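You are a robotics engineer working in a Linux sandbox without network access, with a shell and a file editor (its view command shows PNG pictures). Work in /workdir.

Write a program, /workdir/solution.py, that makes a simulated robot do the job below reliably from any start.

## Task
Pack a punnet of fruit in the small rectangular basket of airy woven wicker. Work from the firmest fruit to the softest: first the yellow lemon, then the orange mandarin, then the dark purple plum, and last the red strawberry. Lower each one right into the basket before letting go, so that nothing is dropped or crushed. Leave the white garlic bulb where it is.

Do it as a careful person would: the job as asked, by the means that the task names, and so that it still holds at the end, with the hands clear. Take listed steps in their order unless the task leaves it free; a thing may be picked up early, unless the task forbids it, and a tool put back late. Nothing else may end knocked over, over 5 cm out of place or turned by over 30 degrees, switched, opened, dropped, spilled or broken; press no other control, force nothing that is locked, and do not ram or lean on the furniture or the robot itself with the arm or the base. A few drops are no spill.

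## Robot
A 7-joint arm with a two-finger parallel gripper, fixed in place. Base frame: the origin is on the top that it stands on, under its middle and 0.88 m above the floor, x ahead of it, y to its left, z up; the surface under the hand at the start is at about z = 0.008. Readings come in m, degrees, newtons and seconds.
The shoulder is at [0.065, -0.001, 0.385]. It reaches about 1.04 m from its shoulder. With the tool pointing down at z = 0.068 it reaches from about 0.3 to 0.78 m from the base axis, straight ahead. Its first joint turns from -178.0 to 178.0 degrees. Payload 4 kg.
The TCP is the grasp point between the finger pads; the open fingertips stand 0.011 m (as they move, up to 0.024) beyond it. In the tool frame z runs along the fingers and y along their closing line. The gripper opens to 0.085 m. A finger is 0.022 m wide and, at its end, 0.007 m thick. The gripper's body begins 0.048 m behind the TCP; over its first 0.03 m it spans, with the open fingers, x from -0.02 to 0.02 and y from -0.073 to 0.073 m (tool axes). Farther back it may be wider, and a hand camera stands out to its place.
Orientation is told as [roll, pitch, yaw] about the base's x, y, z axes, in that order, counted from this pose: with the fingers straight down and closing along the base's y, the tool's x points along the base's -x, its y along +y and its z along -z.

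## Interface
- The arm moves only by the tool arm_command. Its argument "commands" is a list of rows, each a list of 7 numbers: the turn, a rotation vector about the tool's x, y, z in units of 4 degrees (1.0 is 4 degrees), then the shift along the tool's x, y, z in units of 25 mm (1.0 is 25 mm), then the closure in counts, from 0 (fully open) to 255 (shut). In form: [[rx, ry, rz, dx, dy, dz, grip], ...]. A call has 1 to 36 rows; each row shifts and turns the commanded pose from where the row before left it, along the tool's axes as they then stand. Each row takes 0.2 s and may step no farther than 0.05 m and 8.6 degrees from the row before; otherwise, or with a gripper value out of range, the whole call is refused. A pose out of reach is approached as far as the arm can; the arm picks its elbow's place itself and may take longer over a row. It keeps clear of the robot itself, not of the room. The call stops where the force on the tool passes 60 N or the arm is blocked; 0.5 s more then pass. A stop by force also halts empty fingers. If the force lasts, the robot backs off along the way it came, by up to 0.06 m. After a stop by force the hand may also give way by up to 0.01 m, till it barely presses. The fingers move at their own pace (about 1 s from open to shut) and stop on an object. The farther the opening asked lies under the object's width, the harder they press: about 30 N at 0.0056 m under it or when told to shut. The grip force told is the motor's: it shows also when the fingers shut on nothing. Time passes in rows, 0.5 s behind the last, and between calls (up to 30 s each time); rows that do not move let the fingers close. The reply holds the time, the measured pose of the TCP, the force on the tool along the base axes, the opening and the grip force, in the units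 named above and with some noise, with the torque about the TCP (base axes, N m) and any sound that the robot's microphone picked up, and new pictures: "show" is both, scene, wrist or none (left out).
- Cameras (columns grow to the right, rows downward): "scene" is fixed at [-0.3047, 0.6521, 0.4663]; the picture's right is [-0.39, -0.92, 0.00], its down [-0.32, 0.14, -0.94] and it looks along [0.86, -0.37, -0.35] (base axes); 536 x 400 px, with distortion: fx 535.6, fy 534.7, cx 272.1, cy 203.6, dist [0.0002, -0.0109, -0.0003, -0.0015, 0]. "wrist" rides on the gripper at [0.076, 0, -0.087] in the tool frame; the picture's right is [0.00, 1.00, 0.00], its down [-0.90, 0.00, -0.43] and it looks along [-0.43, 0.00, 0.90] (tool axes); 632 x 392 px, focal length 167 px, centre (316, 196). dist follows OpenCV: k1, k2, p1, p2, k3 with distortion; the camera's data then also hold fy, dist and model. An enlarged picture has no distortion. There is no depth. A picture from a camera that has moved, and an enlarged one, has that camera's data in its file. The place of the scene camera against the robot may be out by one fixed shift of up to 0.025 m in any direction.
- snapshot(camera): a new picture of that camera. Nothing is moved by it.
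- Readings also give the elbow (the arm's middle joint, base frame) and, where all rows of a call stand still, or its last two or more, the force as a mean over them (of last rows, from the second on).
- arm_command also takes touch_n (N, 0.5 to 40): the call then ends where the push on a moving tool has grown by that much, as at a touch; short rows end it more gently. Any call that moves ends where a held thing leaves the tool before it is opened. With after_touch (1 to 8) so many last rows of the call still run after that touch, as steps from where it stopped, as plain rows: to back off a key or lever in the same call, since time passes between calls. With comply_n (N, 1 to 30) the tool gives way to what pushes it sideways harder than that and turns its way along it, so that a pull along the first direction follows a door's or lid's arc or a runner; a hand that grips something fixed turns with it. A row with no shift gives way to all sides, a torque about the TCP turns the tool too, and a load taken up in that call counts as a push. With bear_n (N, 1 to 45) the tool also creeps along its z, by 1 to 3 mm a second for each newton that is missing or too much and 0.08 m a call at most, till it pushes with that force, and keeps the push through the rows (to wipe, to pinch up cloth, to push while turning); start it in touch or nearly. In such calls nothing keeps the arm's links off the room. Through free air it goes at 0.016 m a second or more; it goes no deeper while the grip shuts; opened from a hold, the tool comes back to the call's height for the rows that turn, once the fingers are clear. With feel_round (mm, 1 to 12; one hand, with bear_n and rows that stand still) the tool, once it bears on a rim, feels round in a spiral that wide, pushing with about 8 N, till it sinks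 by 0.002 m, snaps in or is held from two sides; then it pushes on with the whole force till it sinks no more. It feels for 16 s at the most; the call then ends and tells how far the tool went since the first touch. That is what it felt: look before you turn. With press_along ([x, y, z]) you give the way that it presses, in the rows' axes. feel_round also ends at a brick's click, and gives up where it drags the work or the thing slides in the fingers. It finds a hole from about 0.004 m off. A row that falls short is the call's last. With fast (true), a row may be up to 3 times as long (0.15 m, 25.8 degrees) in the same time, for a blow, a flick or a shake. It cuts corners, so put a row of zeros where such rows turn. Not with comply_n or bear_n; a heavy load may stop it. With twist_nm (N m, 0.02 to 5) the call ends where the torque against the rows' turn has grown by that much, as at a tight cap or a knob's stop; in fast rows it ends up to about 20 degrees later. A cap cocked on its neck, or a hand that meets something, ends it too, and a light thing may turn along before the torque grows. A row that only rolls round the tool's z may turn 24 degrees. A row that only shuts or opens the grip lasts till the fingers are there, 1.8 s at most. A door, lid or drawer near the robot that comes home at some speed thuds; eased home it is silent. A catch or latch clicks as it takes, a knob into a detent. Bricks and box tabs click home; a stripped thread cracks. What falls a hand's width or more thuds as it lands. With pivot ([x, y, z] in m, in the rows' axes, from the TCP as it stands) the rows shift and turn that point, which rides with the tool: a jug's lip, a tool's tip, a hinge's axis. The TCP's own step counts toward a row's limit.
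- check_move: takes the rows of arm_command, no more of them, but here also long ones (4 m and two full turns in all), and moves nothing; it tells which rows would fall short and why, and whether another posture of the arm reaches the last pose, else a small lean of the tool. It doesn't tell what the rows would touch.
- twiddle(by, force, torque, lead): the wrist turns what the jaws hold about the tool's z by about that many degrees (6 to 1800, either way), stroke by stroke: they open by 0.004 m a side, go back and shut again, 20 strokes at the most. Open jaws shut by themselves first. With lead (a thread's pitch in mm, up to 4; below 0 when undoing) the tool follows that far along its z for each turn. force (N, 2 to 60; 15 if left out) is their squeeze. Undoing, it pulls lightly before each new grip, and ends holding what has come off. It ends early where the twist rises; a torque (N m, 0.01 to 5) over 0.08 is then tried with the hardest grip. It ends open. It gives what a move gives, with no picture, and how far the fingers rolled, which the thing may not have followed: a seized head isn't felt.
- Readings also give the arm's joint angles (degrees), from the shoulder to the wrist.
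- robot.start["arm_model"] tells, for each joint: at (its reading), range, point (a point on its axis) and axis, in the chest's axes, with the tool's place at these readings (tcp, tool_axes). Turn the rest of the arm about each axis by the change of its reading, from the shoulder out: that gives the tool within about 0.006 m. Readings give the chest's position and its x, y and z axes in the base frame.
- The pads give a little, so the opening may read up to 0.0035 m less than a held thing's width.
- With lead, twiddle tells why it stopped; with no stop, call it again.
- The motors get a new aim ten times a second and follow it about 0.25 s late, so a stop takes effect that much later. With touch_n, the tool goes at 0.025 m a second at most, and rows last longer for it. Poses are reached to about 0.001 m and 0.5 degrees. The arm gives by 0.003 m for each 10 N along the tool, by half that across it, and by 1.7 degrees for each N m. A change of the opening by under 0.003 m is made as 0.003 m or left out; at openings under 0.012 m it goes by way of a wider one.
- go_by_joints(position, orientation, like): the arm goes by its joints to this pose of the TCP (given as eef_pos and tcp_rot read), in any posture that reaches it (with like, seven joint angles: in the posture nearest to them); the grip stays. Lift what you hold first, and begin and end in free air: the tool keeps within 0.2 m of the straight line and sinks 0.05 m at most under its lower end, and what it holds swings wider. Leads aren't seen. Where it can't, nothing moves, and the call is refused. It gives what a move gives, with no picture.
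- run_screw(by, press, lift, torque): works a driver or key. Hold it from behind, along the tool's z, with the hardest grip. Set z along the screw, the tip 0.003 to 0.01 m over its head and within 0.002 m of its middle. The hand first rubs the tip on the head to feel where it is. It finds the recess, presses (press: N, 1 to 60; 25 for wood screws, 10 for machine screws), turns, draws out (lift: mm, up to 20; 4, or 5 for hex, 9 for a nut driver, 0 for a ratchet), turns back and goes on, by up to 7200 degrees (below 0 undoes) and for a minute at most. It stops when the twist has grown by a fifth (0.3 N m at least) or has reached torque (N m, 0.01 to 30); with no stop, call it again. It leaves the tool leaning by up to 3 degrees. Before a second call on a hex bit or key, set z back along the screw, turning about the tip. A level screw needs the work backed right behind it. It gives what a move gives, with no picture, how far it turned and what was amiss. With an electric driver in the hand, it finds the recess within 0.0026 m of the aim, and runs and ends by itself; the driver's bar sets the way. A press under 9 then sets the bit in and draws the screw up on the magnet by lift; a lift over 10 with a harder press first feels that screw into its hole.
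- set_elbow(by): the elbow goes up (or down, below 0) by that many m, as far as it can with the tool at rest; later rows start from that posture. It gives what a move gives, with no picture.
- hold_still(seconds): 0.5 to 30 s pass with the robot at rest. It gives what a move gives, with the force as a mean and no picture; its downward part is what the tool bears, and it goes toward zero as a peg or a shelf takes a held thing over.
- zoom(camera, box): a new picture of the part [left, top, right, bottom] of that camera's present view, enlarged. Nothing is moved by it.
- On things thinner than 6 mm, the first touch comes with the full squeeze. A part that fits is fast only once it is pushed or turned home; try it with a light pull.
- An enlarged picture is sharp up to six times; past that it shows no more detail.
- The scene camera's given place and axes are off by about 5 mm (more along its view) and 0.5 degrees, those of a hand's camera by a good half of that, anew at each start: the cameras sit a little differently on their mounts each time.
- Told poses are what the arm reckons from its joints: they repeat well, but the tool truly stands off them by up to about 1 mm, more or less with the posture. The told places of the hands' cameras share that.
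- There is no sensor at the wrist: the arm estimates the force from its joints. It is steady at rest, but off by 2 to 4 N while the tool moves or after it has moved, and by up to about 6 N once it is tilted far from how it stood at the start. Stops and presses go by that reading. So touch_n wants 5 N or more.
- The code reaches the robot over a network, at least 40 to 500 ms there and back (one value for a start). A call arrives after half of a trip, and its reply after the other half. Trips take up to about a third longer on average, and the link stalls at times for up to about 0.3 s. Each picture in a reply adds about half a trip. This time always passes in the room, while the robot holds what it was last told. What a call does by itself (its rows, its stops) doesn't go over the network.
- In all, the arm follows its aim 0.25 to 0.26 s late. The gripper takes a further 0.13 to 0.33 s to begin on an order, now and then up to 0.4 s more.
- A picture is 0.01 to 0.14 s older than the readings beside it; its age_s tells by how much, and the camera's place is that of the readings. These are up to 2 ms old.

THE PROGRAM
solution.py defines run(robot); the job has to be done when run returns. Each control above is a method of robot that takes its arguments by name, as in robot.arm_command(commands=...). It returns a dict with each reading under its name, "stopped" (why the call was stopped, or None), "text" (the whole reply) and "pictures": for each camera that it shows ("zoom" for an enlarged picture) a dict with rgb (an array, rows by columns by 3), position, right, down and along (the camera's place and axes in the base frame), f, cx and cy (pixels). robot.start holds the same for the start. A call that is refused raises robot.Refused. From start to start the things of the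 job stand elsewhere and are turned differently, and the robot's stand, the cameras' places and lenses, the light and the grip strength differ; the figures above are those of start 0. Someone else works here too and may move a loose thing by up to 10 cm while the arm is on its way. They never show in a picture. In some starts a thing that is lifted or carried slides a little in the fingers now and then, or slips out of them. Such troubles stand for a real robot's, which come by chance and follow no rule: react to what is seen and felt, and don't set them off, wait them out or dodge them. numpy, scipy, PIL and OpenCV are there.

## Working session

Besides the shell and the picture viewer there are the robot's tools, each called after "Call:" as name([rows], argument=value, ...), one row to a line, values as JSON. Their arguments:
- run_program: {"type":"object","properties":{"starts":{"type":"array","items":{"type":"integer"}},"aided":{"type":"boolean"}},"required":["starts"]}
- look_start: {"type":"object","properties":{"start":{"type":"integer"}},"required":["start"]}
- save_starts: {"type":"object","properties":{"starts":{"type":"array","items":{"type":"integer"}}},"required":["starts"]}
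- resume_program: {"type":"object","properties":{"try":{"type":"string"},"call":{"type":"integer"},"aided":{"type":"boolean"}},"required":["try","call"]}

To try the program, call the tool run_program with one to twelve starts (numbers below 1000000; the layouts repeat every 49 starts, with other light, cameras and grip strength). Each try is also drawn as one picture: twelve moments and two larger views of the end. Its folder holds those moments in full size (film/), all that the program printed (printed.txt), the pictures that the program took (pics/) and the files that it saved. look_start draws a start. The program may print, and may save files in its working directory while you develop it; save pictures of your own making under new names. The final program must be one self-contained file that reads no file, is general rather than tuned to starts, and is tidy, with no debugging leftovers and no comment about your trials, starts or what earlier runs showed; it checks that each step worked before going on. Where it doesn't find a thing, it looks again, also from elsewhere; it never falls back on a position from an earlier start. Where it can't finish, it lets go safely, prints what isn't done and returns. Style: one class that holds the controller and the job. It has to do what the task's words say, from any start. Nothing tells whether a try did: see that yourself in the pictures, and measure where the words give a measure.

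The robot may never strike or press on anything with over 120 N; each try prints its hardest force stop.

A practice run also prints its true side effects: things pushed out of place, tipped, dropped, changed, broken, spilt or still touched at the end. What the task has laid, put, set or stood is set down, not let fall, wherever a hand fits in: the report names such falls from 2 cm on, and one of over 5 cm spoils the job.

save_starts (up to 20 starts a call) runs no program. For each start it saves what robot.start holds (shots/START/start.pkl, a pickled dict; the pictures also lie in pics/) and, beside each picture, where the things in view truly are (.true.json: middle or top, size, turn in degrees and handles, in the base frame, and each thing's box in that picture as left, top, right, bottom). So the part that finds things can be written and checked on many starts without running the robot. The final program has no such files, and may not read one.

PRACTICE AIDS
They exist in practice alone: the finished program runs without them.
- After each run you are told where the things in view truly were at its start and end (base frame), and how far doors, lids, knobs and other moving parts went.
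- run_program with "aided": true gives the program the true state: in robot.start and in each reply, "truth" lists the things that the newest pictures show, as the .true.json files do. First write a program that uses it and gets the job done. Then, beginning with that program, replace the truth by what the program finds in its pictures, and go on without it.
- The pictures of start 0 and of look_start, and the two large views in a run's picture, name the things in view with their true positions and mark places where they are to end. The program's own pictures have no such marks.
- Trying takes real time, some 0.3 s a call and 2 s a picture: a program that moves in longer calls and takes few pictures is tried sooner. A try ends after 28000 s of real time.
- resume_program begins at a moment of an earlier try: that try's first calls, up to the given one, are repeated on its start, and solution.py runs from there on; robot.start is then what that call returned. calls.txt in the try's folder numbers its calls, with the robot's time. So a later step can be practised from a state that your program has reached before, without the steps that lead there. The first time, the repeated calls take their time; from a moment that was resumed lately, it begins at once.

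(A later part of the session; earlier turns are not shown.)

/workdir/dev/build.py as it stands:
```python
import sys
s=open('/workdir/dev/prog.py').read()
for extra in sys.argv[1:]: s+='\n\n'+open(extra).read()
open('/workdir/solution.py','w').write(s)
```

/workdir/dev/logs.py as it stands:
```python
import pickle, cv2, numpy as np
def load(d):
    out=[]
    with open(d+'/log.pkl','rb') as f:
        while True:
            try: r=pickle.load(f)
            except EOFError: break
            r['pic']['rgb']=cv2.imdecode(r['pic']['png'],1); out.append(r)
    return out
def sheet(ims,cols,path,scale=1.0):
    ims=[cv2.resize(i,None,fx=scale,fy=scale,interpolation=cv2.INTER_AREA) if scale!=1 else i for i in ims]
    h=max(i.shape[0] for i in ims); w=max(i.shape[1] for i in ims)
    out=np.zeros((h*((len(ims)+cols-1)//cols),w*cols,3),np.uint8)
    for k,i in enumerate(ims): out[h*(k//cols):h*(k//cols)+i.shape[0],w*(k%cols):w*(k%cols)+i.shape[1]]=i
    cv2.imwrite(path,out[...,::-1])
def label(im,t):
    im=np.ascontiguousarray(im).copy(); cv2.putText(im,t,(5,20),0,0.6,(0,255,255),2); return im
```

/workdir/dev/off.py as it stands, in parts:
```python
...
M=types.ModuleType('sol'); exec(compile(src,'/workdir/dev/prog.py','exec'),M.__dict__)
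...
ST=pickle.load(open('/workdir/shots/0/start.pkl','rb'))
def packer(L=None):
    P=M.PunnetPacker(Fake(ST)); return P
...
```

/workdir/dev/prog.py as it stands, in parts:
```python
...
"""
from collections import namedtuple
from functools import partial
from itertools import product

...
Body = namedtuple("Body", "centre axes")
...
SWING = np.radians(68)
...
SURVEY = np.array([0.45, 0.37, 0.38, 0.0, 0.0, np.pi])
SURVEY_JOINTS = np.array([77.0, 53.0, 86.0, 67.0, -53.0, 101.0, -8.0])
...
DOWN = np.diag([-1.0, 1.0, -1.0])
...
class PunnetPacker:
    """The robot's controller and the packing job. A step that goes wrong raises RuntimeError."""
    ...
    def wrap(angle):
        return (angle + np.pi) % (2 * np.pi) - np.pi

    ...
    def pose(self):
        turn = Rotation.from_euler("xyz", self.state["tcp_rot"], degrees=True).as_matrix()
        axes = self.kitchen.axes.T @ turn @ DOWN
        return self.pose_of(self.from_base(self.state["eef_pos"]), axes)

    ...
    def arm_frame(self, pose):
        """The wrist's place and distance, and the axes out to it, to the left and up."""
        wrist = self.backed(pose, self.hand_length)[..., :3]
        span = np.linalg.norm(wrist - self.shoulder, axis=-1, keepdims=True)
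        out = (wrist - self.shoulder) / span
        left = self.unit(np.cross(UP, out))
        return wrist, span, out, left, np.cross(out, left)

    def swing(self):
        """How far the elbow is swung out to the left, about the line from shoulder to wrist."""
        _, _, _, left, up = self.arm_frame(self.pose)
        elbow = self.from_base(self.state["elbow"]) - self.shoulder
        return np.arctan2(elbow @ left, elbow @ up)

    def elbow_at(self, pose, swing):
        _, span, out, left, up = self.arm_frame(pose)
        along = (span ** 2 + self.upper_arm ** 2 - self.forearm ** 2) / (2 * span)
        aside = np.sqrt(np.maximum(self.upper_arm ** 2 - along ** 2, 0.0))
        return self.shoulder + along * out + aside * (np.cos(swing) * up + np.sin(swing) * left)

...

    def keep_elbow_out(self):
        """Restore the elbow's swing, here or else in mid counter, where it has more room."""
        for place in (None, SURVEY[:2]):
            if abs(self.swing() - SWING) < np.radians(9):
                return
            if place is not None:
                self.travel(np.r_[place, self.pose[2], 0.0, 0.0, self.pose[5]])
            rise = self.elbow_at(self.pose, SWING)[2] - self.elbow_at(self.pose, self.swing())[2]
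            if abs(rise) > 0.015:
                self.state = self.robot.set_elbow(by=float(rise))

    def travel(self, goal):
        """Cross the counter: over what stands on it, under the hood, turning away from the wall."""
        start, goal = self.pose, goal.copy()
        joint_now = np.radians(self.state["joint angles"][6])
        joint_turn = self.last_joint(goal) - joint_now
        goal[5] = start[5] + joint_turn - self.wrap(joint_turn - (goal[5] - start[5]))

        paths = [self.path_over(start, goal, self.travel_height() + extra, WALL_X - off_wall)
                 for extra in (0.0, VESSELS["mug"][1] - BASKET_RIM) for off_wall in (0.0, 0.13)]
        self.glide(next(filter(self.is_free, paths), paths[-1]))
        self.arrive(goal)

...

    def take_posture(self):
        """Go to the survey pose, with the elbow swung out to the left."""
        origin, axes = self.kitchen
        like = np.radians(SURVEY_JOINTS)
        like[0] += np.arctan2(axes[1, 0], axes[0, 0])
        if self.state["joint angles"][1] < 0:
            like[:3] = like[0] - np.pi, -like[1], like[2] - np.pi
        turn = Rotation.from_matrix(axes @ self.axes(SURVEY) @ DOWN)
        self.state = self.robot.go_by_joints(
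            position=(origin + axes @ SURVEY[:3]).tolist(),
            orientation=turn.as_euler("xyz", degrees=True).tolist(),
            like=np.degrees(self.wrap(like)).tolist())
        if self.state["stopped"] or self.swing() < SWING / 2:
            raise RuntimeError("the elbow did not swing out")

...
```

View /workdir/runs/040_start33/film.png

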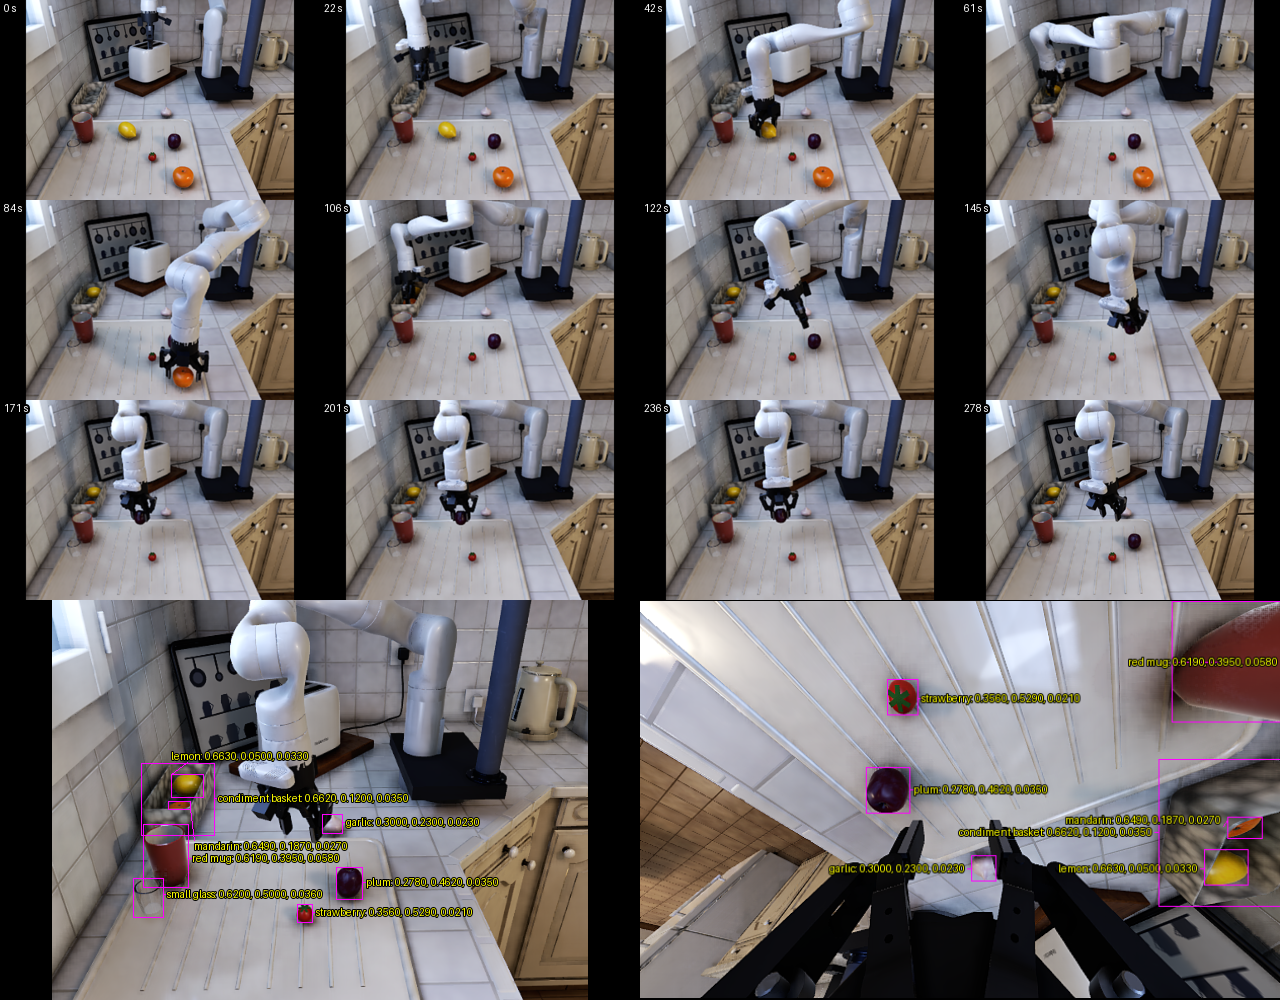

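```bash
cd /workdir; python3 dev/build.py dev/probe.py; grep -h " set_" runs/03[2-9]_*/trace.txt | cut -c1-200 | head -20; grep -c set_elbow runs/0[2-4]*/calls.txt | grep -v ":0"
```

```text
49 75.3 set_  {'by': -0.017487390991195728} [0.4289, 0.6318, 0.131] [0.3, 5.9, -116.6] j7 22.8 F [1.3, 0.1, -3.3] w 0.0583 11.2 []
33 53.7 set_  {'by': 0.05037827844212378} [0.5718, 0.1495, 0.1131] [-16.9, 0.1, 63.0] j7 -81.1 F [1.9, 0.3, 0.0] w 0.0619 0.1 []
63 97.0 set_  {'by': -0.039416054021208846} [0.483, 0.1786, 0.1118] [13.1, -0.9, 63.4] j7 -79.4 F [2.3, 0.6, -0.6] w 0.0645 0.0 []
22 37.0 set_  {'by': -0.051114219114603454} [0.2516, 0.4216, 0.1281] [0.0, -0.3, -155.6] j7 16.8 F [0.6, -1.0, -0.9] w 0.0547 11.7 []
34 57.3 set_  {'by': 0.07068002303124588} [0.6362, 0.1602, 0.113] [-19.9, -1.2, 69.0] j7 -77.8 F [-0.8, -1.8, 0.8] w 0.0621 0.1 []
51 82.1 set_  {'by': -0.032344385480988946} [0.4715, 0.6453, 0.1309] [0.4, 14.9, -121.3] j7 25.0 F [-0.6, -0.1, -0.2] w 0.058 10.5 []
23 39.5 set_  {'by': -0.06171324501189246} [0.3783, 0.3261, 0.1283] [-0.1, 0.3, -152.0] j7 41.9 F [0.5, -0.8, -0.8] w 0.0542 14.7 []
35 61.7 set_  {'by': 0.08029533019769186} [0.6385, 0.153, 0.1127] [-17.2, -0.3, 63.6] j7 -87.0 F [-0.2, -0.9, 0.0] w 0.0616 0.0 []
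80 133.9 set_  {'by': -0.07581904208681123} [0.2794, 0.4011, 0.1252] [-0.1, -7.6, 113.8] j7 -58.9 F [0.0, 0.0, 0.3] w 0.0437 9.2 []
119 196.1 set_  {'by': 0.03787864801285057} [0.5838, 0.1511, 0.1128] [-4.0, -0.4, 63.5] j7 -83.2 F [-1.5, 0.0, 0.0] w 0.0329 0.1 []
35 55.7 set_  {'by': 0.0689266623381169} [0.6563, 0.0727, 0.1129] [-18.4, -5.8, 0.3] j7 -160.6 F [-0.4, -0.6, -0.4] w 0.0622 0.1 []
52 78.4 set_  {'by': -0.022251952617045934} [0.4706, 0.6152, 0.1306] [-1.3, -5.6, 70.9] j7 -148.7 F [-0.6, -0.3, -1.4] w 0.0596 12.3 []
83 124.2 set_  {'by': -0.049933238153274884} [0.3874, 0.398, 0.1242] [-0.2, -18.0, 90.8] j7 -66.2 F [1.0, -0.7, -1.5] w 0.044 12.2 []
95 142.5 set_  {'by': 0.058255253497273285} [0.6556, 0.1264, 0.1138] [-0.4, -19.0, -7.6] j7 -147.3 F [0.0, 0.3, -0.3] w 0.0511 0.0 []
120 172.7 set_  {'by': -0.07559903730785678} [0.3185, 0.3584, 0.1206] [0.0, 0.0, 90.3] j7 -82.5 F [-0.2, 0.6, -0.9] w 0.0263 8.1 []
132 191.1 set_  {'by': 0.03638189532694025} [0.6395, 0.1211, 0.113] [-4.3, -0.8, -2.4] j7 -157.1 F [0.1, 0.2, -0.8] w 0.0326 0.0 []
34 65.3 set_  {'by': 0.0684891756618653} [0.656, 0.0723, 0.1134] [-17.0, -5.4, 0.9] j7 -158.6 F [-0.7, -1.0, 0.3] w 0.062 0.0 []
51 93.5 set_  {'by': -0.026551805937252426} [0.369, 0.6625, 0.1307] [-0.9, -9.1, 70.8] j7 -150.3 F [0.5, 0.8, 0.2] w 0.058 12.5 []
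84 155.5 set_  {'by': -0.09657703070522505} [0.2569, 0.481, 0.1243] [0.2, -18.9, -100.6] j7 44.6 F [-1.4, 0.1, -0.7] w 0.0453 12.4 []
97 183.3 set_  {'by': 0.09238870650213798} [0.6553, 0.1295, 0.113] [0.7, -19.2, -12.4] j7 -152.7 F [-0.2, 0.6, 1.0] w 0.0515 0.0 []
runs/022_start10/calls.txt:3
runs/022_start13/calls.txt:3
runs/022_start14/calls.txt:3
runs/022_start15/calls.txt:4
runs/022_start16/calls.txt:5
runs/022_start2/calls.txt:3
runs/022_start6/calls.txt:2
runs/022_start7/calls.txt:3
runs/023_start49/calls.txt:3
runs/023_start62/calls.txt:4
runs/024_start50/calls.txt:5
runs/024_start51/calls.txt:2
runs/024_start52/calls.txt:2
runs/024_start55/calls.txt:2
runs/024_start56/calls.txt:4
runs/024_start59/calls.txt:3
runs/024_start63/calls.txt:3
runs/024_start64/calls.txt:4
runs/024_start65/calls.txt:5
runs/025_start100/calls.txt:3
runs/025_start101/calls.txt:2
runs/025_start103/calls.txt:3
runs/025_start54/calls.txt:2
runs/025_start61/calls.txt:2
runs/025_start67/calls.txt:4
runs/025_start68/calls.txt:4
runs/025_start98/calls.txt:1
runs/025_start99/calls.txt:6
runs/026_start2009/calls.txt:2
runs/026_start3001/calls.txt:4
runs/026_start4030/calls.txt:4
runs/026_start5010/calls.txt:3
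runs/026_start6035/calls.txt:2
runs/026_start68/calls.txt:5
runs/026_start7020/calls.txt:4
runs/026_start8001/calls.txt:3
runs/027_start147/calls.txt:2
runs/027_start148/calls.txt:6
runs/027_start149/calls.txt:3
runs/027_start150/calls.txt:3
runs/027_start151/calls.txt:2
runs/027_start159/calls.txt:7
runs/028_start152/calls.txt:3
runs/028_start154/calls.txt:4
runs/028_start155/calls.txt:5
runs/028_start160/calls.txt:5
runs/028_start162/calls.txt:3
runs/029_start154/calls.txt:6
runs/029_start160/calls.txt:6
runs/029_start162/calls.txt:4
runs/030_start153/calls.txt:3
runs/030_start160/calls.txt:7
runs/030_start162/calls.txt:6
runs/031_start153/calls.txt:2
runs/031_start160/calls.txt:7
runs/032_start196/calls.txt:1
runs/032_start199/calls.txt:2
runs/032_start203/calls.txt:3
runs/032_start206/calls.txt:4
runs/032_start208/calls.txt:6
runs/032_start211/calls.txt:6
runs/032_start215/calls.txt:5
runs/033_start21/calls.txt:3
runs/033_start22/calls.txt:4
runs/033_start24/calls.txt:2
runs/033_start25/calls.txt:3
runs/033_start27/calls.txt:2
runs/033_start28/calls.txt:6
runs/033_start29/calls.txt:2
runs/033_start30/calls.txt:5
runs/033_start32/calls.txt:4
runs/037_start124/calls.txt:4
runs/037_start152/calls.txt:2
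runs/037_start164/calls.txt:2
runs/037_start173/calls.txt:4
runs/037_start26/calls.txt:4
runs/037_start348/calls.txt:2
runs/039_start124/calls.txt:4
runs/039_start152/calls.txt:3
runs/039_start222/calls.txt:4
runs/039_start5/calls.txt:3
runs/039_start71/calls.txt:4
runs/039_start74/calls.txt:5
runs/039_start75/calls.txt:6
runs/040_start33/calls.txt:6
runs/040_start34/calls.txt:2
runs/040_start35/calls.txt:4
runs/040_start36/calls.txt:3
runs/040_start37/calls.txt:2
runs/040_start38/calls.txt:2
```

Call:
run_program(starts=[33])

```text
start 33: the program ran to its end; ended at 211 s after 131 calls; force stops 0; side effects: none; picture: runs/041_start33/film.png
truly, at the start (base frame, m): lemon middle [0.453, 0.392, 0.036], turned -38.0 degrees; condiment basket middle [0.662, 0.12, 0.035], turned -90.0 degrees; mandarin middle [0.262, 0.628, 0.031], turned 115.0 degrees; plum middle [0.278, 0.462, 0.035], turned 64.0 degrees; strawberry middle [0.356, 0.529, 0.021], turned -122.0 degrees; toaster middle [0.379, -0.163, 0.125], turned -40.0 degrees; garlic middle [0.3, 0.23, 0.023], turned -90.0 degrees; toaster board middle [0.365, -0.18, 0.015], turned -130.0 degrees; large serving tray middle [0.534, -0.334, 0.175], turned -135.0 degrees
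truly, at the end (base frame, m): lemon middle [0.662, 0.049, 0.033], turned -177.0 degrees; condiment basket middle [0.662, 0.12, 0.035], turned -90.0 degrees; mandarin middle [0.648, 0.184, 0.027], turned 33.0 degrees; plum middle [0.684, 0.123, 0.031], turned 172.0 degrees; strawberry middle [0.639, 0.114, 0.017], turned 178.0 degrees; red mug middle [0.619, 0.395, 0.058], turned -60.0 degrees; small glass middle [0.62, 0.5, 0.036], turned -90.0 degrees; garlic middle [0.3, 0.23, 0.023], turned -90.0 degrees
All four fruits were set down in the basket.
```

```bash
cd /workdir; sed -n 78,92p runs/041_start33/trace.txt | cut -c1-220 >/dev/null; grep -n " set_" runs/041_start33/trace.txt | cut -c1-200; cat > dev/diag.py <<'EOF'
def run(robot):
    s0 = robot.start
    import pickle
    st = pickle.load(open("/workdir/shots/0/start.pkl", "rb")) if "arm_model" not in s0 else s0
    class R:
        start = st; Refused = robot.Refused
        def __getattr__(self, n): return getattr(robot, n)
    P = PunnetPacker.__new__(PunnetPacker)
    P.robot = robot; P.state = s0; P.kitchen = Body(np.zeros(3), np.eye(3)); P.held = None
    m = st["arm_model"]; j = np.array(m["point"] + [m["tcp"]]) + st["chest position"]
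    P.base_shoulder = j[1]; P.upper_arm, P.forearm, P.hand_length = np.linalg.norm(np.diff(j[[1, 3, 5, 7]], axis=0), axis=1)
    def show(tag):
        s = P.state
        print(tag, s["eef_pos"], s["tcp_rot"], "J", s["joint angles"], "E", s["elbow"], "swing", round(np.degrees(P.swing()), 1), s.get("stopped"), [l for l in s.get("text", "").split("\n") if not l.startswith(("time", "eef", "tcp", "force", "wrist_t", "grip_w", "grasp_f", "joint", "elbow", "chest"))])
    show("start")
    for _ in range(2):
        rise = P.elbow_at(P.pose, SWING)[2] - P.elbow_at(P.pose, P.swing())[2]
        print("rise", rise)
        P.state = robot.set_elbow(by=float(rise)); show("after")
EOF
python3 dev/build.py dev/diag.py
```

```text
51:38 66.0 set_  {'by': 0.061849690287176406} [0.6583, 0.0698, 0.1134] [-15.5, -2.9, 0.3] j7 -159.1 F [-2.2, 0.6, -0.3] w 0.0624 0.2 []
73:55 89.2 set_  {'by': -0.03742051264020091} [0.2629, 0.6287, 0.1304] [0.0, 0.1, 80.4] j7 -144.0 F [2.7, -0.1, -2.2] w 0.0589 8.4 []
114:85 139.1 set_  {'by': -0.07922424944680218} [0.2929, 0.4887, 0.125] [0.3, -18.4, -119.9] j7 28.4 F [0.7, 0.9, -0.9] w 0.0445 8.1 []
131:98 162.4 set_  {'by': 0.09058962938874032} [0.6563, 0.1281, 0.1134] [0.8, -18.7, -12.8] j7 -153.6 F [2.0, -1.0, -0.6] w 0.0515 0.1 []
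```

Call:
resume_program(try="040_start33", call=86)

```text
start 33: the program ran to its end; ended at 146 s after 2 calls; force stops 0; side effects: plum is still touched; picture: runs/042_start33/film.png
truly, at the start (base frame, m): lemon middle [0.453, 0.392, 0.036], turned -38.0 degrees; condiment basket middle [0.662, 0.12, 0.035], turned -90.0 degrees; mandarin middle [0.262, 0.628, 0.031], turned 115.0 degrees; plum middle [0.278, 0.462, 0.035], turned 64.0 degrees; strawberry middle [0.356, 0.529, 0.021], turned -122.0 degrees; toaster middle [0.379, -0.163, 0.125], turned -40.0 degrees; garlic middle [0.3, 0.23, 0.023], turned -90.0 degrees; toaster board middle [0.365, -0.18, 0.015], turned -130.0 degrees; large serving tray middle [0.534, -0.334, 0.175], turned -135.0 degrees
truly, at the end (base frame, m): lemon middle [0.663, 0.05, 0.033], turned -178.0 degrees; condiment basket middle [0.662, 0.12, 0.035], turned -90.0 degrees; mandarin middle [0.649, 0.187, 0.027], turned 34.0 degrees; plum middle [0.292, 0.484, 0.116], turned 65.0 degrees; strawberry middle [0.356, 0.529, 0.021], turned -122.0 degrees; garlic middle [0.3, 0.23, 0.023], turned -90.0 degrees; red mug middle [0.619, 0.395, 0.058], turned -60.0 degrees; small glass middle [0.62, 0.5, 0.036], turned -90.0 degrees
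start [0.2942, 0.4876, 0.1248] [-0.1, -18.1, -119.5] J [82.1, 67.2, 45.8, 61.7, -39.2, 84.5, 19.8] E [0.1209, 0.3849, 0.5428] swing 40.0 None []
rise -0.06879522744603744
after [0.2939, 0.4875, 0.1244] [-0.1, -18.1, -119.5] J [41.0, 78.8, -69.9, 59.0, 59.3, 93.8, -35.0] E [0.3772, 0.2632, 0.4723] swing -68.2 None []
rise 0.0005508632438903094
after [0.2939, 0.4877, 0.1247] [-0.1, -18.0, -119.5] J [41.0, 78.8, -69.8, 59.0, 59.2, 93.8, -34.9] E [0.377, 0.263, 0.473] swing -68.1 None []
```

```bash
cd /workdir; python3 - <<'EOF'
s=open('dev/diag.py').read()
i=s.index('    show("start")')
s=s[:i]+'''    show("start")
    for by in (-0.02, -0.03, -0.04, -0.05, -0.06, -0.065, -0.0688, -0.072, -0.08, -0.09, -0.11):
        z = P.state["elbow"][2]; t = P.state["time"]; a = np.degrees(P.swing())
        P.state = robot.set_elbow(by=by)
        print("by", by, "from", round(a, 1), "got", round(P.state["elbow"][2] - z, 4), "swing", round(np.degrees(P.swing()), 1), "t", round(P.state["time"] - t, 1), P.state["stopped"])
        if P.swing() < 0:
            P.state = robot.go_by_joints(position=[0.294, 0.4876, 0.25], orientation=s0["tcp_rot"], like=P.state["joint angles"]); show("  up")
            P.state = robot.go_by_joints(position=[0.294, 0.4876, 0.25], orientation=s0["tcp_rot"], like=s0["joint angles"]); show("  over")
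        t = P.state["time"]
        P.state = robot.go_by_joints(position=s0["eef_pos"], orientation=s0["tcp_rot"], like=s0["joint angles"])
        print("   back", round(np.degrees(P.swing()), 1), round(P.state["time"] - t, 1), P.state["grasp_force"])
    show("end")
'''
open('dev/diag2.py','w').write(s)
EOF
python3 dev/build.py dev/diag2.py; python3 -c "
import pickle; s=pickle.load(open('/workdir/shots/0/start.pkl','rb')); print(s['arm_model'])"
```

```text
{'at': [77.6, 34.68, 1.91, 79.57, -1.19, 65.77, 104.45], 'range': [[-175.0, 175.0], [-126.0, 126.0], [-175.0, 175.0], [2.0, 145.0], [-175.0, 175.0], [-117.0, 117.0], [-175.0, 175.0]], 'point': [[0.06, 0.0, -0.1283], [0.0652, -0.0012, 0.0], [0.0972, 0.1144, 0.173], [0.1167, 0.2328, 0.3459], [0.158, 0.4184, 0.2603], [0.182, 0.512, 0.2168], [0.1818, 0.512, 0.0493]], 'axis': [[0.0, 0.0, 1.0], [-0.9767, 0.2148, 0.0], [-0.1222, -0.5557, -0.8223], [-0.9702, 0.2415, -0.019], [-0.2278, -0.883, 0.4104], [-0.9683, 0.2498, 0.0], [0.0, 0.0001, 1.0]], 'slides': [False, False, False, False, False, False, False], 'tcp': [0.1818, 0.512, -0.0927], 'tool_axes': [[-1.0, 0.0002, 0.0], [0.0002, 1.0, -0.0001], [0.0, -0.0001, -1.0]]}
```

Call:
resume_program(try="040_start33", call=86)

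```text
start 33: the program ran to its end; ended at 180 s after 22 calls; force stops 0; side effects: plum is still touched; picture: runs/043_start33/film.png
truly, at the start (base frame, m): lemon middle [0.453, 0.392, 0.036], turned -38.0 degrees; condiment basket middle [0.662, 0.12, 0.035], turned -90.0 degrees; mandarin middle [0.262, 0.628, 0.031], turned 115.0 degrees; plum middle [0.278, 0.462, 0.035], turned 64.0 degrees; strawberry middle [0.356, 0.529, 0.021], turned -122.0 degrees; toaster middle [0.379, -0.163, 0.125], turned -40.0 degrees; garlic middle [0.3, 0.23, 0.023], turned -90.0 degrees; toaster board middle [0.365, -0.18, 0.015], turned -130.0 degrees; large serving tray middle [0.534, -0.334, 0.175], turned -135.0 degrees
truly, at the end (base frame, m): lemon middle [0.663, 0.05, 0.033], turned -178.0 degrees; condiment basket middle [0.662, 0.12, 0.035], turned -90.0 degrees; mandarin middle [0.649, 0.187, 0.027], turned 34.0 degrees; plum middle [0.292, 0.484, 0.116], turned 65.0 degrees; strawberry middle [0.356, 0.529, 0.021], turned -122.0 degrees; garlic middle [0.3, 0.23, 0.023], turned -90.0 degrees; red mug middle [0.619, 0.395, 0.058], turned -60.0 degrees; small glass middle [0.62, 0.5, 0.036], turned -90.0 degrees
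start [0.2942, 0.4876, 0.1248] [-0.1, -18.1, -119.5] J [82.1, 67.2, 45.8, 61.7, -39.2, 84.5, 19.8] E [0.1209, 0.3849, 0.5428] swing 40.0 None []
by -0.02 from 40.0 got -0.0165 swing 47.9 t 1.1 None
   back 37.4 1.4 7.5
by -0.03 from 37.4 got -0.0263 swing 49.5 t 1.3 None
   back 36.4 1.5 7.8
by -0.04 from 36.4 got -0.0391 swing 53.8 t 1.5 None
   back 36.4 1.5 7.8
by -0.05 from 36.4 got -0.0471 swing 57.2 t 1.6 None
   back 36.4 1.8 7.2
by -0.06 from 36.4 got -0.0552 swing 60.0 t 1.6 None
   back 36.5 1.9 7.7
by -0.065 from 36.5 got -0.067 swing 64.3 t 1.8 None
   back 36.6 2.1 7.5
by -0.0688 from 36.6 got -0.069 swing 64.7 t 1.7 None
   back 36.4 2.1 7.5
by -0.072 from 36.4 got -0.0679 swing 64.4 t 1.8 None
   back 36.2 2.0 7.1
by -0.08 from 36.2 got -0.078 swing 68.0 t 1.9 None
   back 36.1 2.2 7.2
by -0.09 from 36.1 got -0.0899 swing 72.1 t 2.0 None
   back 36.3 2.3 7.6
by -0.11 from 36.3 got -0.1132 swing 79.8 t 2.2 None
   back 36.3 2.7 7.5
end [0.294, 0.4879, 0.125] [-0.3, -18.0, -119.6] J [80.8, 66.2, 42.1, 61.5, -36.4, 83.3, 18.2] E [0.129, 0.3812, 0.5512] swing 36.3 None []
```

```bash
cd /workdir; python3 dev/build.py; cd dev; cat > z10.py <<'EOF'
from off import *
import sys
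for d in sorted(sum([glob.glob(f'/workdir/runs/{r}_*') for r in sys.argv[1:]],[])):
    L=load(d); P=packer(); out=[]; last=None
    for r in L:
        P.state=r['state']; P.kitchen=M.Body(*r['kitchen'])
        k={'survey':'S','see_hold':None,'look_at_fruit':'f','sight_basket':'B' if r['held'] else 'b'}.get(r['tag'])
        if k:
            s=f"{k}{np.degrees(P.swing()):.0f}"+(f"({r['state']['joint angles'][6]:.0f})" if k=='B' else '')
            if k==last and k=='f': out[-1]=s
            else: out.append(s)
            last=k
    print(d.split('/')[-1],' '.join(out))
EOF
python3 z10.py 039 041; cat > z11.py <<'EOF'
from off import *
from scipy.spatial.transform import Rotation as Ro
m=ST['arm_model']; pts=np.array(m['point']); ax=np.array(m['axis']); at0=np.array(m['at'])
def fk(q):
    p=np.array([m['tcp'],pts[5]])
    for i in range(6,-1,-1): p=Ro.from_rotvec(ax[i]*np.radians(q[i]-at0[i])).apply(p-pts[i])+pts[i]
    return p
def axes(q):
    t=Ro.identity(); A=[]
    for a,c in zip(ax,np.radians(q-at0)):
        A.append(t.apply(a)); t=Ro.from_rotvec(A[-1]*c)*t
    return np.array(A)
for q in ([82.1,67.2,45.8,61.7,-39.2,84.5,19.8],[77,53,86,67,-53,101,-8.]):
  q=np.array(q)
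  for D in (10,15,30):
    r=q.copy()
    for _ in range(100):
        u=fk(r)[1]-pts[1]; u/=np.linalg.norm(u); A=axes(r)
        r=r+D/100*np.r_[np.linalg.solve(A[:3].T,-u),0,np.linalg.solve(A[4:].T,u)]
    print(D,r,1000*(fk(r)[0]-fk(q)[0]),'mid',1000*(fk((q+r)/2)[0]-(fk(q)[0]+fk(r)[0])/2))
EOF
python3 z11.py
```

```text
039_start124 S60 f71 B77(-139) B85(-146) b59 f53 B71(-139) B64(-146) b70 f38 B85(-139) B86(-138) b67 f64 B67(-140) B70(-150) b67
039_start152 S60 f59 B77(-64) B80(-46) b68 f66 B67(-67) B64(-61) b67 f73 B67(-68) B69(-44) b68 f59 B71(-66) B72(-55) b71
039_start222 S60 f71 B78(-139) B88(-154) b58 f52 B70(-140) B63(-146) b69 f37 B83(-138) B85(-146) b66 f62 B65(-140) B68(-151) b65
039_start31 S61 f61 B73(-86) B75(-63) b72 f77 B72(-86) B68(-73) b71 f72 B71(-86) B69(-74) b71 f72 B70(-86) B68(-68) b70
039_start5 S60 f58 B78(-65) B80(-45) b68 f66 B68(-67) B65(-60) b66 f71 B67(-68) B66(-44) b67 f60 B73(-66) B74(-54) b73
039_start71 S62 f64 B78(-142) B87(-154) b57 f53 B70(-143) B63(-148) b70 f41 B84(-142) B86(-149) b66 f62 B66(-144) B68(-152) b66
039_start74 S60 f54 B83(-142) B90(-155) b59 f55 B70(-145) B62(-147) b69 f33 B81(-144) B83(-146) b68 f62 B68(-145) B69(-154) b68
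039_start75 S60 f70 B77(-139) B87(-153) b58 f52 B70(-140) B64(-146) b69 f35 B79(-141) B79(-140) b68 f56 B75(-139) B77(-150) b75
041_start33 S61 f67 B78(-142) B86(-155) b59 f52 B71(-144) B63(-146) b70 f34 B86(-144) B88(-154) b65 f59 B65(-146) B66(-154) b65
10 [ 85.2  70.5  55.9  61.7 -47.6  88.6  23.9] [ 0.1  0.7 -1. ] mid [ 0.1 -0.9 -0.6]
15 [ 86.5  72.4  60.8  61.7 -51.7  90.8  25.7] [ 0.1  1.1 -1.4] mid [ 0.4 -2.  -1.2]
30 [ 89.4  78.4  75.   61.7 -63.6  98.3  30.2] [ 0.   2.  -2.7] mid [ 2.3 -7.3 -4. ]
10 [ 77.2  57.8  94.9  67.  -60.  106.3  -4.6] [ 0.1  0.6 -0.7] mid [ 0.2 -0.6 -0.3]
15 [ 77.   60.1  99.2  67.  -63.5 109.1  -3.2] [ 0.1  0.8 -1.1] mid [ 0.5 -1.4 -0.5]
30 [ 75.3  67.1 111.6  67.  -73.9 117.9   0.1] [ 0.1  1.4 -2.3] mid [ 2.4 -4.8 -0.9]
```

```bash
cd /workdir; cp dev/prog.py dev/prog_v10.py; python3 - <<'EOF'
import sys; sys.path.insert(0,'dev')
s=open('dev/prog.py').read()
a=s.index("    def keep_elbow_out(self):"); b=s.index("    def travel(self, goal):")
s=s[:a]+'''    def go_by_joints(self, pose, like):
        """Go to a pose in the posture nearest to these joint angles."""
        origin, axes = self.kitchen
        turn = Rotation.from_matrix(axes @ self.axes(pose) @ DOWN)
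        self.state = self.robot.go_by_joints(
            position=(origin + axes @ pose[:3]).tolist(),
            orientation=turn.as_euler("xyz", degrees=True).tolist(),
            like=np.degrees(like).tolist())

    def swing_by(self, angle):
        """Swing the elbow a little. It goes by the joints, as its height doesn't tell its side."""
        model, joints = self.robot.start["arm_model"], np.radians(self.state["joint angles"])
        turn, axes = Rotation.identity(), []
        for axis, change in zip(model["axis"], joints - np.radians(model["at"])):
            axes.append(turn.apply(axis))
            turn = Rotation.from_rotvec(change * axes[-1]) * turn
        out = self.kitchen.axes @ self.arm_frame(self.pose)[2]
        shoulder, wrist = (np.linalg.solve(np.transpose(ball), out) for ball in (axes[:3], axes[4:]))
        with suppress(self.robot.Refused):
            self.go_by_joints(self.pose, joints + angle * np.r_[-shoulder, 0.0, wrist])

    def keep_elbow_out(self):
        """Restore the elbow's swing, here or else in mid counter, where it has more room."""
        for attempt in range(9):
            lack = SWING - self.swing()
            if np.radians(-32) < lack < np.radians(9):
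                return
            if attempt == 4:
                self.travel(np.r_[SURVEY[:2], self.pose[2], 0.0, 0.0, self.pose[5]])
            else:
                self.swing_by(np.clip(lack, -0.25, 0.25))
        raise RuntimeError("the elbow did not swing out")

'''+s[b:]
s=s.replace("shoulder, wrist = (np.linalg.solve(np.transpose(ball), out) for ball in (axes[:3], axes[4:]))","upper, lower = (np.linalg.solve(np.transpose(ball), out) for ball in (axes[:3], axes[4:]))").replace("np.r_[-shoulder, 0.0, wrist]","np.r_[-upper, 0.0, lower]")
a=s.index("    def take_posture(self):"); b=s.index('        if self.state["stopped"] or self.swing() < SWING / 2:')
s=s[:a]+'''    def take_posture(self):
        """Go to the survey pose, with the elbow swung out to the left."""
        like = np.radians(SURVEY_JOINTS)
        like[0] += np.arctan2(self.kitchen.axes[1, 0], self.kitchen.axes[0, 0])
        if self.state["joint angles"][1] < 0:
            like[:3] = like[0] - np.pi, -like[1], like[2] - np.pi
        self.go_by_joints(SURVEY, self.wrap(like))
'''+s[b:]
s=s.replace("from collections import namedtuple\n","from collections import namedtuple\nfrom contextlib import suppress\n")
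open('dev/prog.py','w').write(s)
EOF
awk 'length>100' dev/prog.py; diff dev/prog_v10.py dev/prog.py | grep -c .; python3 - <<'EOF'
s=open('/workdir/dev/diag.py').read()
i=s.index('    show("start")')
s=s[:i].replace("P.robot = robot;","P.robot = R();")+'''    P.held = None; P.opening = 0.0405
    show("start")
    old = P.swing_by
    def sb(a):
        old(a); show("swung %.0f" % np.degrees(a))
    P.swing_by = sb
    P.keep_elbow_out()
    for a in (0.25, 0.25, 0.25, -0.25, -0.25): sb(a)
    print(P.state["time"], P.state["grasp_force"])
'''
open('/workdir/dev/diag3.py','w').write(s)
EOF
python3 dev/build.py dev/diag3.py
```

```text
57
```

Call:
resume_program(try="040_start33", call=86)

```text
start 33: the program ran to its end; ended at 149 s after 7 calls; force stops 0; side effects: plum is still touched; picture: runs/044_start33/film.png
truly, at the start (base frame, m): lemon middle [0.453, 0.392, 0.036], turned -38.0 degrees; condiment basket middle [0.662, 0.12, 0.035], turned -90.0 degrees; mandarin middle [0.262, 0.628, 0.031], turned 115.0 degrees; plum middle [0.278, 0.462, 0.035], turned 64.0 degrees; strawberry middle [0.356, 0.529, 0.021], turned -122.0 degrees; toaster middle [0.379, -0.163, 0.125], turned -40.0 degrees; garlic middle [0.3, 0.23, 0.023], turned -90.0 degrees; toaster board middle [0.365, -0.18, 0.015], turned -130.0 degrees; large serving tray middle [0.534, -0.334, 0.175], turned -135.0 degrees
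truly, at the end (base frame, m): lemon middle [0.663, 0.05, 0.033], turned -178.0 degrees; condiment basket middle [0.662, 0.12, 0.035], turned -90.0 degrees; mandarin middle [0.649, 0.187, 0.027], turned 34.0 degrees; plum middle [0.292, 0.484, 0.117], turned 65.0 degrees; strawberry middle [0.356, 0.529, 0.021], turned -122.0 degrees; garlic middle [0.3, 0.23, 0.023], turned -90.0 degrees; red mug middle [0.619, 0.395, 0.058], turned -60.0 degrees; small glass middle [0.62, 0.5, 0.036], turned -90.0 degrees
start [0.2942, 0.4876, 0.1248] [-0.1, -18.1, -119.5] J [82.1, 67.2, 45.8, 61.7, -39.2, 84.5, 19.8] E [0.1209, 0.3849, 0.5428] swing 40.0 None []
swung 14 [0.294, 0.4876, 0.1252] [-0.1, -18.1, -119.5] J [85.3, 70.5, 56.2, 61.9, -47.8, 88.7, 24.1] E [0.1002, 0.3962, 0.5203] swing 50.4 None []
swung 14 [0.2939, 0.4876, 0.1247] [-0.1, -18.1, -119.5] J [87.6, 73.9, 65.0, 62.0, -55.1, 92.9, 27.4] E [0.0858, 0.4051, 0.4962] swing 59.7 None []
swung 14 [0.2939, 0.4876, 0.1248] [-0.1, -18.1, -119.5] J [89.2, 77.3, 73.1, 62.1, -61.7, 97.3, 29.9] E [0.0762, 0.4119, 0.4709] swing 68.6 None []
swung 14 [0.2936, 0.4875, 0.1248] [-0.1, -18.1, -119.5] J [90.2, 80.4, 80.0, 62.2, -67.5, 101.3, 31.7] E [0.069, 0.4159, 0.449] swing 76.0 None []
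swung 14 [0.2938, 0.4874, 0.1248] [-0.1, -18.1, -119.5] J [90.7, 83.6, 86.5, 62.2, -73.0, 105.3, 33.1] E [0.066, 0.4191, 0.426] swing 83.4 None []
swung -14 [0.2939, 0.4875, 0.1253] [-0.2, -18.3, -119.6] J [88.2, 75.5, 68.8, 61.7, -58.2, 95.3, 28.4] E [0.0818, 0.4081, 0.484] swing 63.9 None []
swung -14 [0.2943, 0.4872, 0.1259] [-0.3, -18.4, -119.6] J [83.9, 69.3, 52.2, 61.3, -44.6, 87.6, 22.4] E [0.1099, 0.3919, 0.529] swing 46.3 None []
149.1 7.3
```

```bash
cd /workdir; python3 dev/build.py dev/probe.py; cp dev/prog.py dev/prog_v11.py
```

```text
(no output)
```

Call:
run_program(starts=[33,82,84,123,271,83,108,112,105,126])

```text
start 33: the program ran to its end; ended at 213 s after 130 calls; force stops 0; side effects: none; picture: runs/045_start33/film.png
truly, at the start (base frame, m): lemon middle [0.453, 0.392, 0.036], turned -38.0 degrees; condiment basket middle [0.662, 0.12, 0.035], turned -90.0 degrees; mandarin middle [0.262, 0.628, 0.031], turned 115.0 degrees; plum middle [0.278, 0.462, 0.035], turned 64.0 degrees; strawberry middle [0.356, 0.529, 0.021], turned -122.0 degrees; toaster middle [0.379, -0.163, 0.125], turned -40.0 degrees; garlic middle [0.3, 0.23, 0.023], turned -90.0 degrees; toaster board middle [0.365, -0.18, 0.015], turned -130.0 degrees; large serving tray middle [0.534, -0.334, 0.175], turned -135.0 degrees
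truly, at the end (base frame, m): lemon middle [0.663, 0.05, 0.033], turned -178.0 degrees; condiment basket middle [0.662, 0.12, 0.035], turned -90.0 degrees; mandarin middle [0.65, 0.185, 0.027], turned 32.0 degrees; plum middle [0.684, 0.124, 0.031], turned 170.0 degrees; strawberry middle [0.638, 0.116, 0.017], turned 177.0 degrees; red mug middle [0.619, 0.395, 0.058], turned -60.0 degrees; small glass middle [0.62, 0.5, 0.036], turned -90.0 degrees; garlic middle [0.3, 0.23, 0.023], turned -90.0 degrees
All four fruits were set down in the basket.

start 82: the program ran to its end; ended at 216 s after 126 calls; force stops 0; side effects: none; picture: runs/045_start82/film.png
truly, at the start (base frame, m): lemon middle [0.453, 0.392, 0.036], turned -39.0 degrees; condiment basket middle [0.662, 0.12, 0.035], turned -90.0 degrees; mandarin middle [0.262, 0.628, 0.031], turned 115.0 degrees; plum middle [0.278, 0.462, 0.035], turned 64.0 degrees; strawberry middle [0.356, 0.529, 0.021], turned -122.0 degrees; garlic middle [0.3, 0.23, 0.023], turned -90.0 degrees; red mug middle [0.619, 0.395, 0.058], turned -60.0 degrees
truly, at the end (base frame, m): lemon middle [0.666, 0.045, 0.032], turned -178.0 degrees; condiment basket middle [0.662, 0.12, 0.035], turned -90.0 degrees; mandarin middle [0.648, 0.188, 0.027], turned 36.0 degrees; plum middle [0.685, 0.125, 0.031], turned 174.0 degrees; strawberry middle [0.638, 0.115, 0.017], turned 179.0 degrees; red mug middle [0.619, 0.395, 0.058], turned -60.0 degrees; garlic middle [0.3, 0.23, 0.023], turned -90.0 degrees; small glass middle [0.62, 0.5, 0.036], turned -90.0 degrees
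All four fruits were set down in the basket.

start 84: the program ran to its end; ended at 209 s after 126 calls; force stops 0; side effects: none; picture: runs/045_start84/film.png
truly, at the start (base frame, m): lemon middle [0.283, 0.473, 0.036], turned 9.0 degrees; condiment basket middle [0.662, 0.12, 0.035], turned -90.0 degrees; mandarin middle [0.523, 0.646, 0.031], turned -16.0 degrees; plum middle [0.261, 0.338, 0.035], turned -147.0 degrees; strawberry middle [0.396, 0.595, 0.021], turned -105.0 degrees; garlic middle [0.3, 0.23, 0.023], turned -90.0 degrees
truly, at the end (base frame, m): lemon middle [0.664, 0.05, 0.033], turned -176.0 degrees; condiment basket middle [0.662, 0.12, 0.035], turned -90.0 degrees; mandarin middle [0.646, 0.187, 0.027], turned -82.0 degrees; plum middle [0.684, 0.125, 0.031], turned -47.0 degrees; strawberry middle [0.636, 0.116, 0.017], turned 178.0 degrees; red mug middle [0.619, 0.395, 0.058], turned -60.0 degrees; garlic middle [0.3, 0.23, 0.023], turned -90.0 degrees; small glass middle [0.62, 0.5, 0.036], turned -90.0 degrees
truly, parts that move: tap spout turns from -10 (shut) to 70 (open) degrees: 0 at the start, 0 to 0 on the way, 0 at the end; corner drawer slides from 0 (shut) to 288 (open) mm: 0 at the start, 0 to 0 on the way, 0 at the end
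All four fruits were set down in the basket.

start 123: the program ran to its end; ended at 262 s after 126 calls; force stops 0; side effects: none; picture: runs/045_start123/film.png
truly, at the start (base frame, m): lemon middle [0.355, 0.46, 0.036], turned -131.0 degrees; condiment basket middle [0.662, 0.12, 0.035], turned -90.0 degrees; mandarin middle [0.517, 0.529, 0.031], turned 84.0 degrees; plum middle [0.31, 0.645, 0.035], turned -165.0 degrees; strawberry middle [0.242, 0.498, 0.021], turned 66.0 degrees; toaster middle [0.379, -0.163, 0.125], turned -40.0 degrees; garlic middle [0.3, 0.23, 0.023], turned -90.0 degrees; toaster board middle [0.365, -0.18, 0.015], turned -130.0 degrees; large serving tray middle [0.534, -0.334, 0.175], turned -135.0 degrees
truly, at the end (base frame, m): lemon middle [0.665, 0.054, 0.032], turned 6.0 degrees; condiment basket middle [0.662, 0.12, 0.035], turned -90.0 degrees; mandarin middle [0.65, 0.183, 0.027], turned 13.0 degrees; plum middle [0.685, 0.125, 0.031], turned 177.0 degrees; strawberry middle [0.642, 0.116, 0.017], turned -1.0 degrees; red mug middle [0.619, 0.395, 0.058], turned -60.0 degrees; small glass middle [0.62, 0.5, 0.036], turned -90.0 degrees; garlic middle [0.3, 0.23, 0.023], turned -90.0 degrees
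All four fruits were set down in the basket.

start 271: the program ran to its end; ended at 191 s after 124 calls; force stops 0; side effects: none; picture: runs/045_start271/film.png
truly, at the start (base frame, m): lemon middle [0.578, -0.018, 0.036], turned 56.0 degrees; condiment basket middle [0.553, -0.383, 0.035], turned -135.0 degrees; mandarin middle [0.541, 0.168, 0.031], turned -169.0 degrees; plum middle [0.4, 0.056, 0.035], turned -90.0 degrees; strawberry middle [0.646, 0.083, 0.021], turned 89.0 degrees; red mug middle [0.717, -0.158, 0.058], turned -105.0 degrees; garlic middle [0.375, -0.049, 0.023], turned -135.0 degrees; small glass middle [0.792, -0.085, 0.036], turned -135.0 degrees
truly, at the end (base frame, m): lemon middle [0.508, -0.433, 0.032], turned -43.0 degrees; condiment basket middle [0.553, -0.383, 0.035], turned -135.0 degrees; mandarin middle [0.591, -0.325, 0.027], turned 143.0 degrees; plum middle [0.572, -0.395, 0.031], turned 121.0 degrees; strawberry middle [0.535, -0.369, 0.017], turned 39.0 degrees; red mug middle [0.717, -0.158, 0.058], turned -105.0 degrees; small glass middle [0.792, -0.085, 0.036], turned -135.0 degrees; garlic middle [0.375, -0.049, 0.023], turned -135.0 degrees
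truly, parts that move: toaster lever slides from 0 (shut) to 76 (open) mm: -0 at the start, -0 to -0 on the way, -0 at the end
All four fruits were set down in the basket.

start 83: the program ran to its end; ended at 184 s after 123 calls; force stops 0; side effects: none; picture: runs/045_start83/film.png
truly, at the start (base frame, m): lemon middle [0.562, 0.618, 0.036], turned 54.0 degrees; condiment basket middle [0.594, 0.176, 0.035], turned -160.0 degrees; mandarin middle [0.498, 0.428, 0.031], turned -26.0 degrees; plum middle [0.269, 0.474, 0.035], turned -53.0 degrees; strawberry middle [0.253, 0.673, 0.021], turned 23.0 degrees; garlic middle [0.3, 0.23, 0.023], turned -90.0 degrees
truly, at the end (base frame, m): lemon middle [0.662, 0.204, 0.033], turned -61.0 degrees; condiment basket middle [0.594, 0.176, 0.035], turned -160.0 degrees; mandarin middle [0.526, 0.169, 0.027], turned -48.0 degrees; plum middle [0.598, 0.156, 0.031], turned -70.0 degrees; strawberry middle [0.591, 0.203, 0.017], turned -47.0 degrees; red mug middle [0.619, 0.395, 0.058], turned -60.0 degrees; garlic middle [0.3, 0.23, 0.023], turned -90.0 degrees; small glass middle [0.62, 0.5, 0.036], turned -90.0 degrees
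All four fruits were set down in the basket.

start 108: the program ran to its end; ended at 247 s after 123 calls; force stops 0; side effects: none; picture: runs/045_start108/film.png
truly, at the start (base frame, m): lemon middle [0.375, 0.325, 0.036], turned 29.0 degrees; condiment basket middle [0.593, 0.175, 0.035], turned -27.0 degrees; mandarin middle [0.289, 0.547, 0.031], turned -167.0 degrees; plum middle [0.274, 0.411, 0.035], turned 145.0 degrees; strawberry middle [0.39, 0.486, 0.021], turned -28.0 degrees; red mug middle [0.619, 0.395, 0.058], turned -60.0 degrees; garlic middle [0.3, 0.23, 0.023], turned -90.0 degrees; small glass middle [0.62, 0.5, 0.036], turned -90.0 degrees
truly, at the end (base frame, m): lemon middle [0.657, 0.14, 0.033], turned -114.0 degrees; condiment basket middle [0.593, 0.175, 0.035], turned -27.0 degrees; mandarin middle [0.529, 0.189, 0.027], turned 152.0 degrees; plum middle [0.6, 0.194, 0.031], turned 71.0 degrees; strawberry middle [0.59, 0.149, 0.017], turned -58.0 degrees; red mug middle [0.619, 0.395, 0.058], turned -60.0 degrees; small glass middle [0.62, 0.5, 0.036], turned -90.0 degrees; garlic middle [0.3, 0.23, 0.023], turned -90.0 degrees
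All four fruits were set down in the basket.

start 112: the program ran to its end; ended at 204 s after 125 calls; force stops 0; side effects: none; picture: runs/045_start112/film.png
truly, at the start (base frame, m): lemon middle [0.468, 0.399, 0.036], turned 53.0 degrees; condiment basket middle [0.558, 0.179, 0.035], turned 9.0 degrees; mandarin middle [0.435, 0.567, 0.031], turned 129.0 degrees; plum middle [0.266, 0.533, 0.035], turned -41.0 degrees; strawberry middle [0.373, 0.677, 0.021], turned -4.0 degrees; garlic middle [0.3, 0.23, 0.023], turned -90.0 degrees; red mug middle [0.619, 0.395, 0.058], turned -60.0 degrees
truly, at the end (base frame, m): lemon middle [0.626, 0.187, 0.033], turned -78.0 degrees; condiment basket middle [0.558, 0.179, 0.035], turned 9.0 degrees; mandarin middle [0.489, 0.182, 0.027], turned 82.0 degrees; plum middle [0.556, 0.162, 0.031], turned -80.0 degrees; strawberry middle [0.559, 0.21, 0.017], turned -155.0 degrees; red mug middle [0.619, 0.395, 0.058], turned -60.0 degrees; small glass middle [0.62, 0.5, 0.036], turned -90.0 degrees; garlic middle [0.3, 0.23, 0.023], turned -90.0 degrees
All four fruits were set down in the basket.

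start 105: the program ran to its end; ended at 220 s after 126 calls; force stops 0; side effects: none; picture: runs/045_start105/film.png
truly, at the start (base frame, m): lemon middle [0.249, 0.421, 0.036], turned 26.0 degrees; condiment basket middle [0.596, 0.178, 0.035], turned 159.0 degrees; mandarin middle [0.486, 0.668, 0.031], turned 77.0 degrees; plum middle [0.379, 0.345, 0.035], turned 72.0 degrees; strawberry middle [0.499, 0.493, 0.021], turned 78.0 degrees; toaster lever middle [0.359, -0.187, 0.157], slid to -0.0 (shut 0.0, open 0.076); toaster middle [0.379, -0.163, 0.125], turned -40.0 degrees; garlic middle [0.3, 0.23, 0.023], turned -90.0 degrees
truly, at the end (base frame, m): lemon middle [0.664, 0.151, 0.033], turned -109.0 degrees; condiment basket middle [0.596, 0.178, 0.035], turned 159.0 degrees; mandarin middle [0.534, 0.191, 0.027], turned -93.0 degrees; plum middle [0.601, 0.197, 0.031], turned 73.0 degrees; strawberry middle [0.595, 0.152, 0.017], turned 49.0 degrees; red mug middle [0.619, 0.395, 0.058], turned -60.0 degrees; small glass middle [0.62, 0.5, 0.036], turned -90.0 degrees; garlic middle [0.3, 0.23, 0.023], turned -90.0 degrees
truly, parts that move: toaster lever slides from 0 (shut) to 76 (open) mm: -0 at the start, -0 to -0 on the way, -0 at the end
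All four fruits were set down in the basket.

start 126: the program ran to its end; ended at 211 s after 127 calls; force stops 0; side effects: none; picture: runs/045_start126/film.png
truly, at the start (base frame, m): lemon middle [0.27, 0.507, 0.036], turned 87.0 degrees; condiment basket middle [0.662, 0.12, 0.035], turned -90.0 degrees; mandarin middle [0.526, 0.622, 0.031], turned 60.0 degrees; plum middle [0.453, 0.48, 0.035], turned -77.0 degrees; strawberry middle [0.398, 0.562, 0.021], turned -173.0 degrees; garlic middle [0.3, 0.23, 0.023], turned -90.0 degrees
truly, at the end (base frame, m): lemon middle [0.664, 0.052, 0.033], turned -176.0 degrees; condiment basket middle [0.662, 0.12, 0.035], turned -90.0 degrees; mandarin middle [0.644, 0.189, 0.027], turned -6.0 degrees; plum middle [0.685, 0.128, 0.031], turned 160.0 degrees; strawberry middle [0.638, 0.12, 0.017], turned 115.0 degrees; red mug middle [0.619, 0.395, 0.058], turned -60.0 degrees; garlic middle [0.3, 0.23, 0.023], turned -90.0 degrees; small glass middle [0.62, 0.5, 0.036], turned -90.0 degrees
truly, parts that move: tap spout turns from -10 (shut) to 70 (open) degrees: 0 at the start, 0 to 0 on the way, 0 at the end
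All four fruits were set down in the basket.
```

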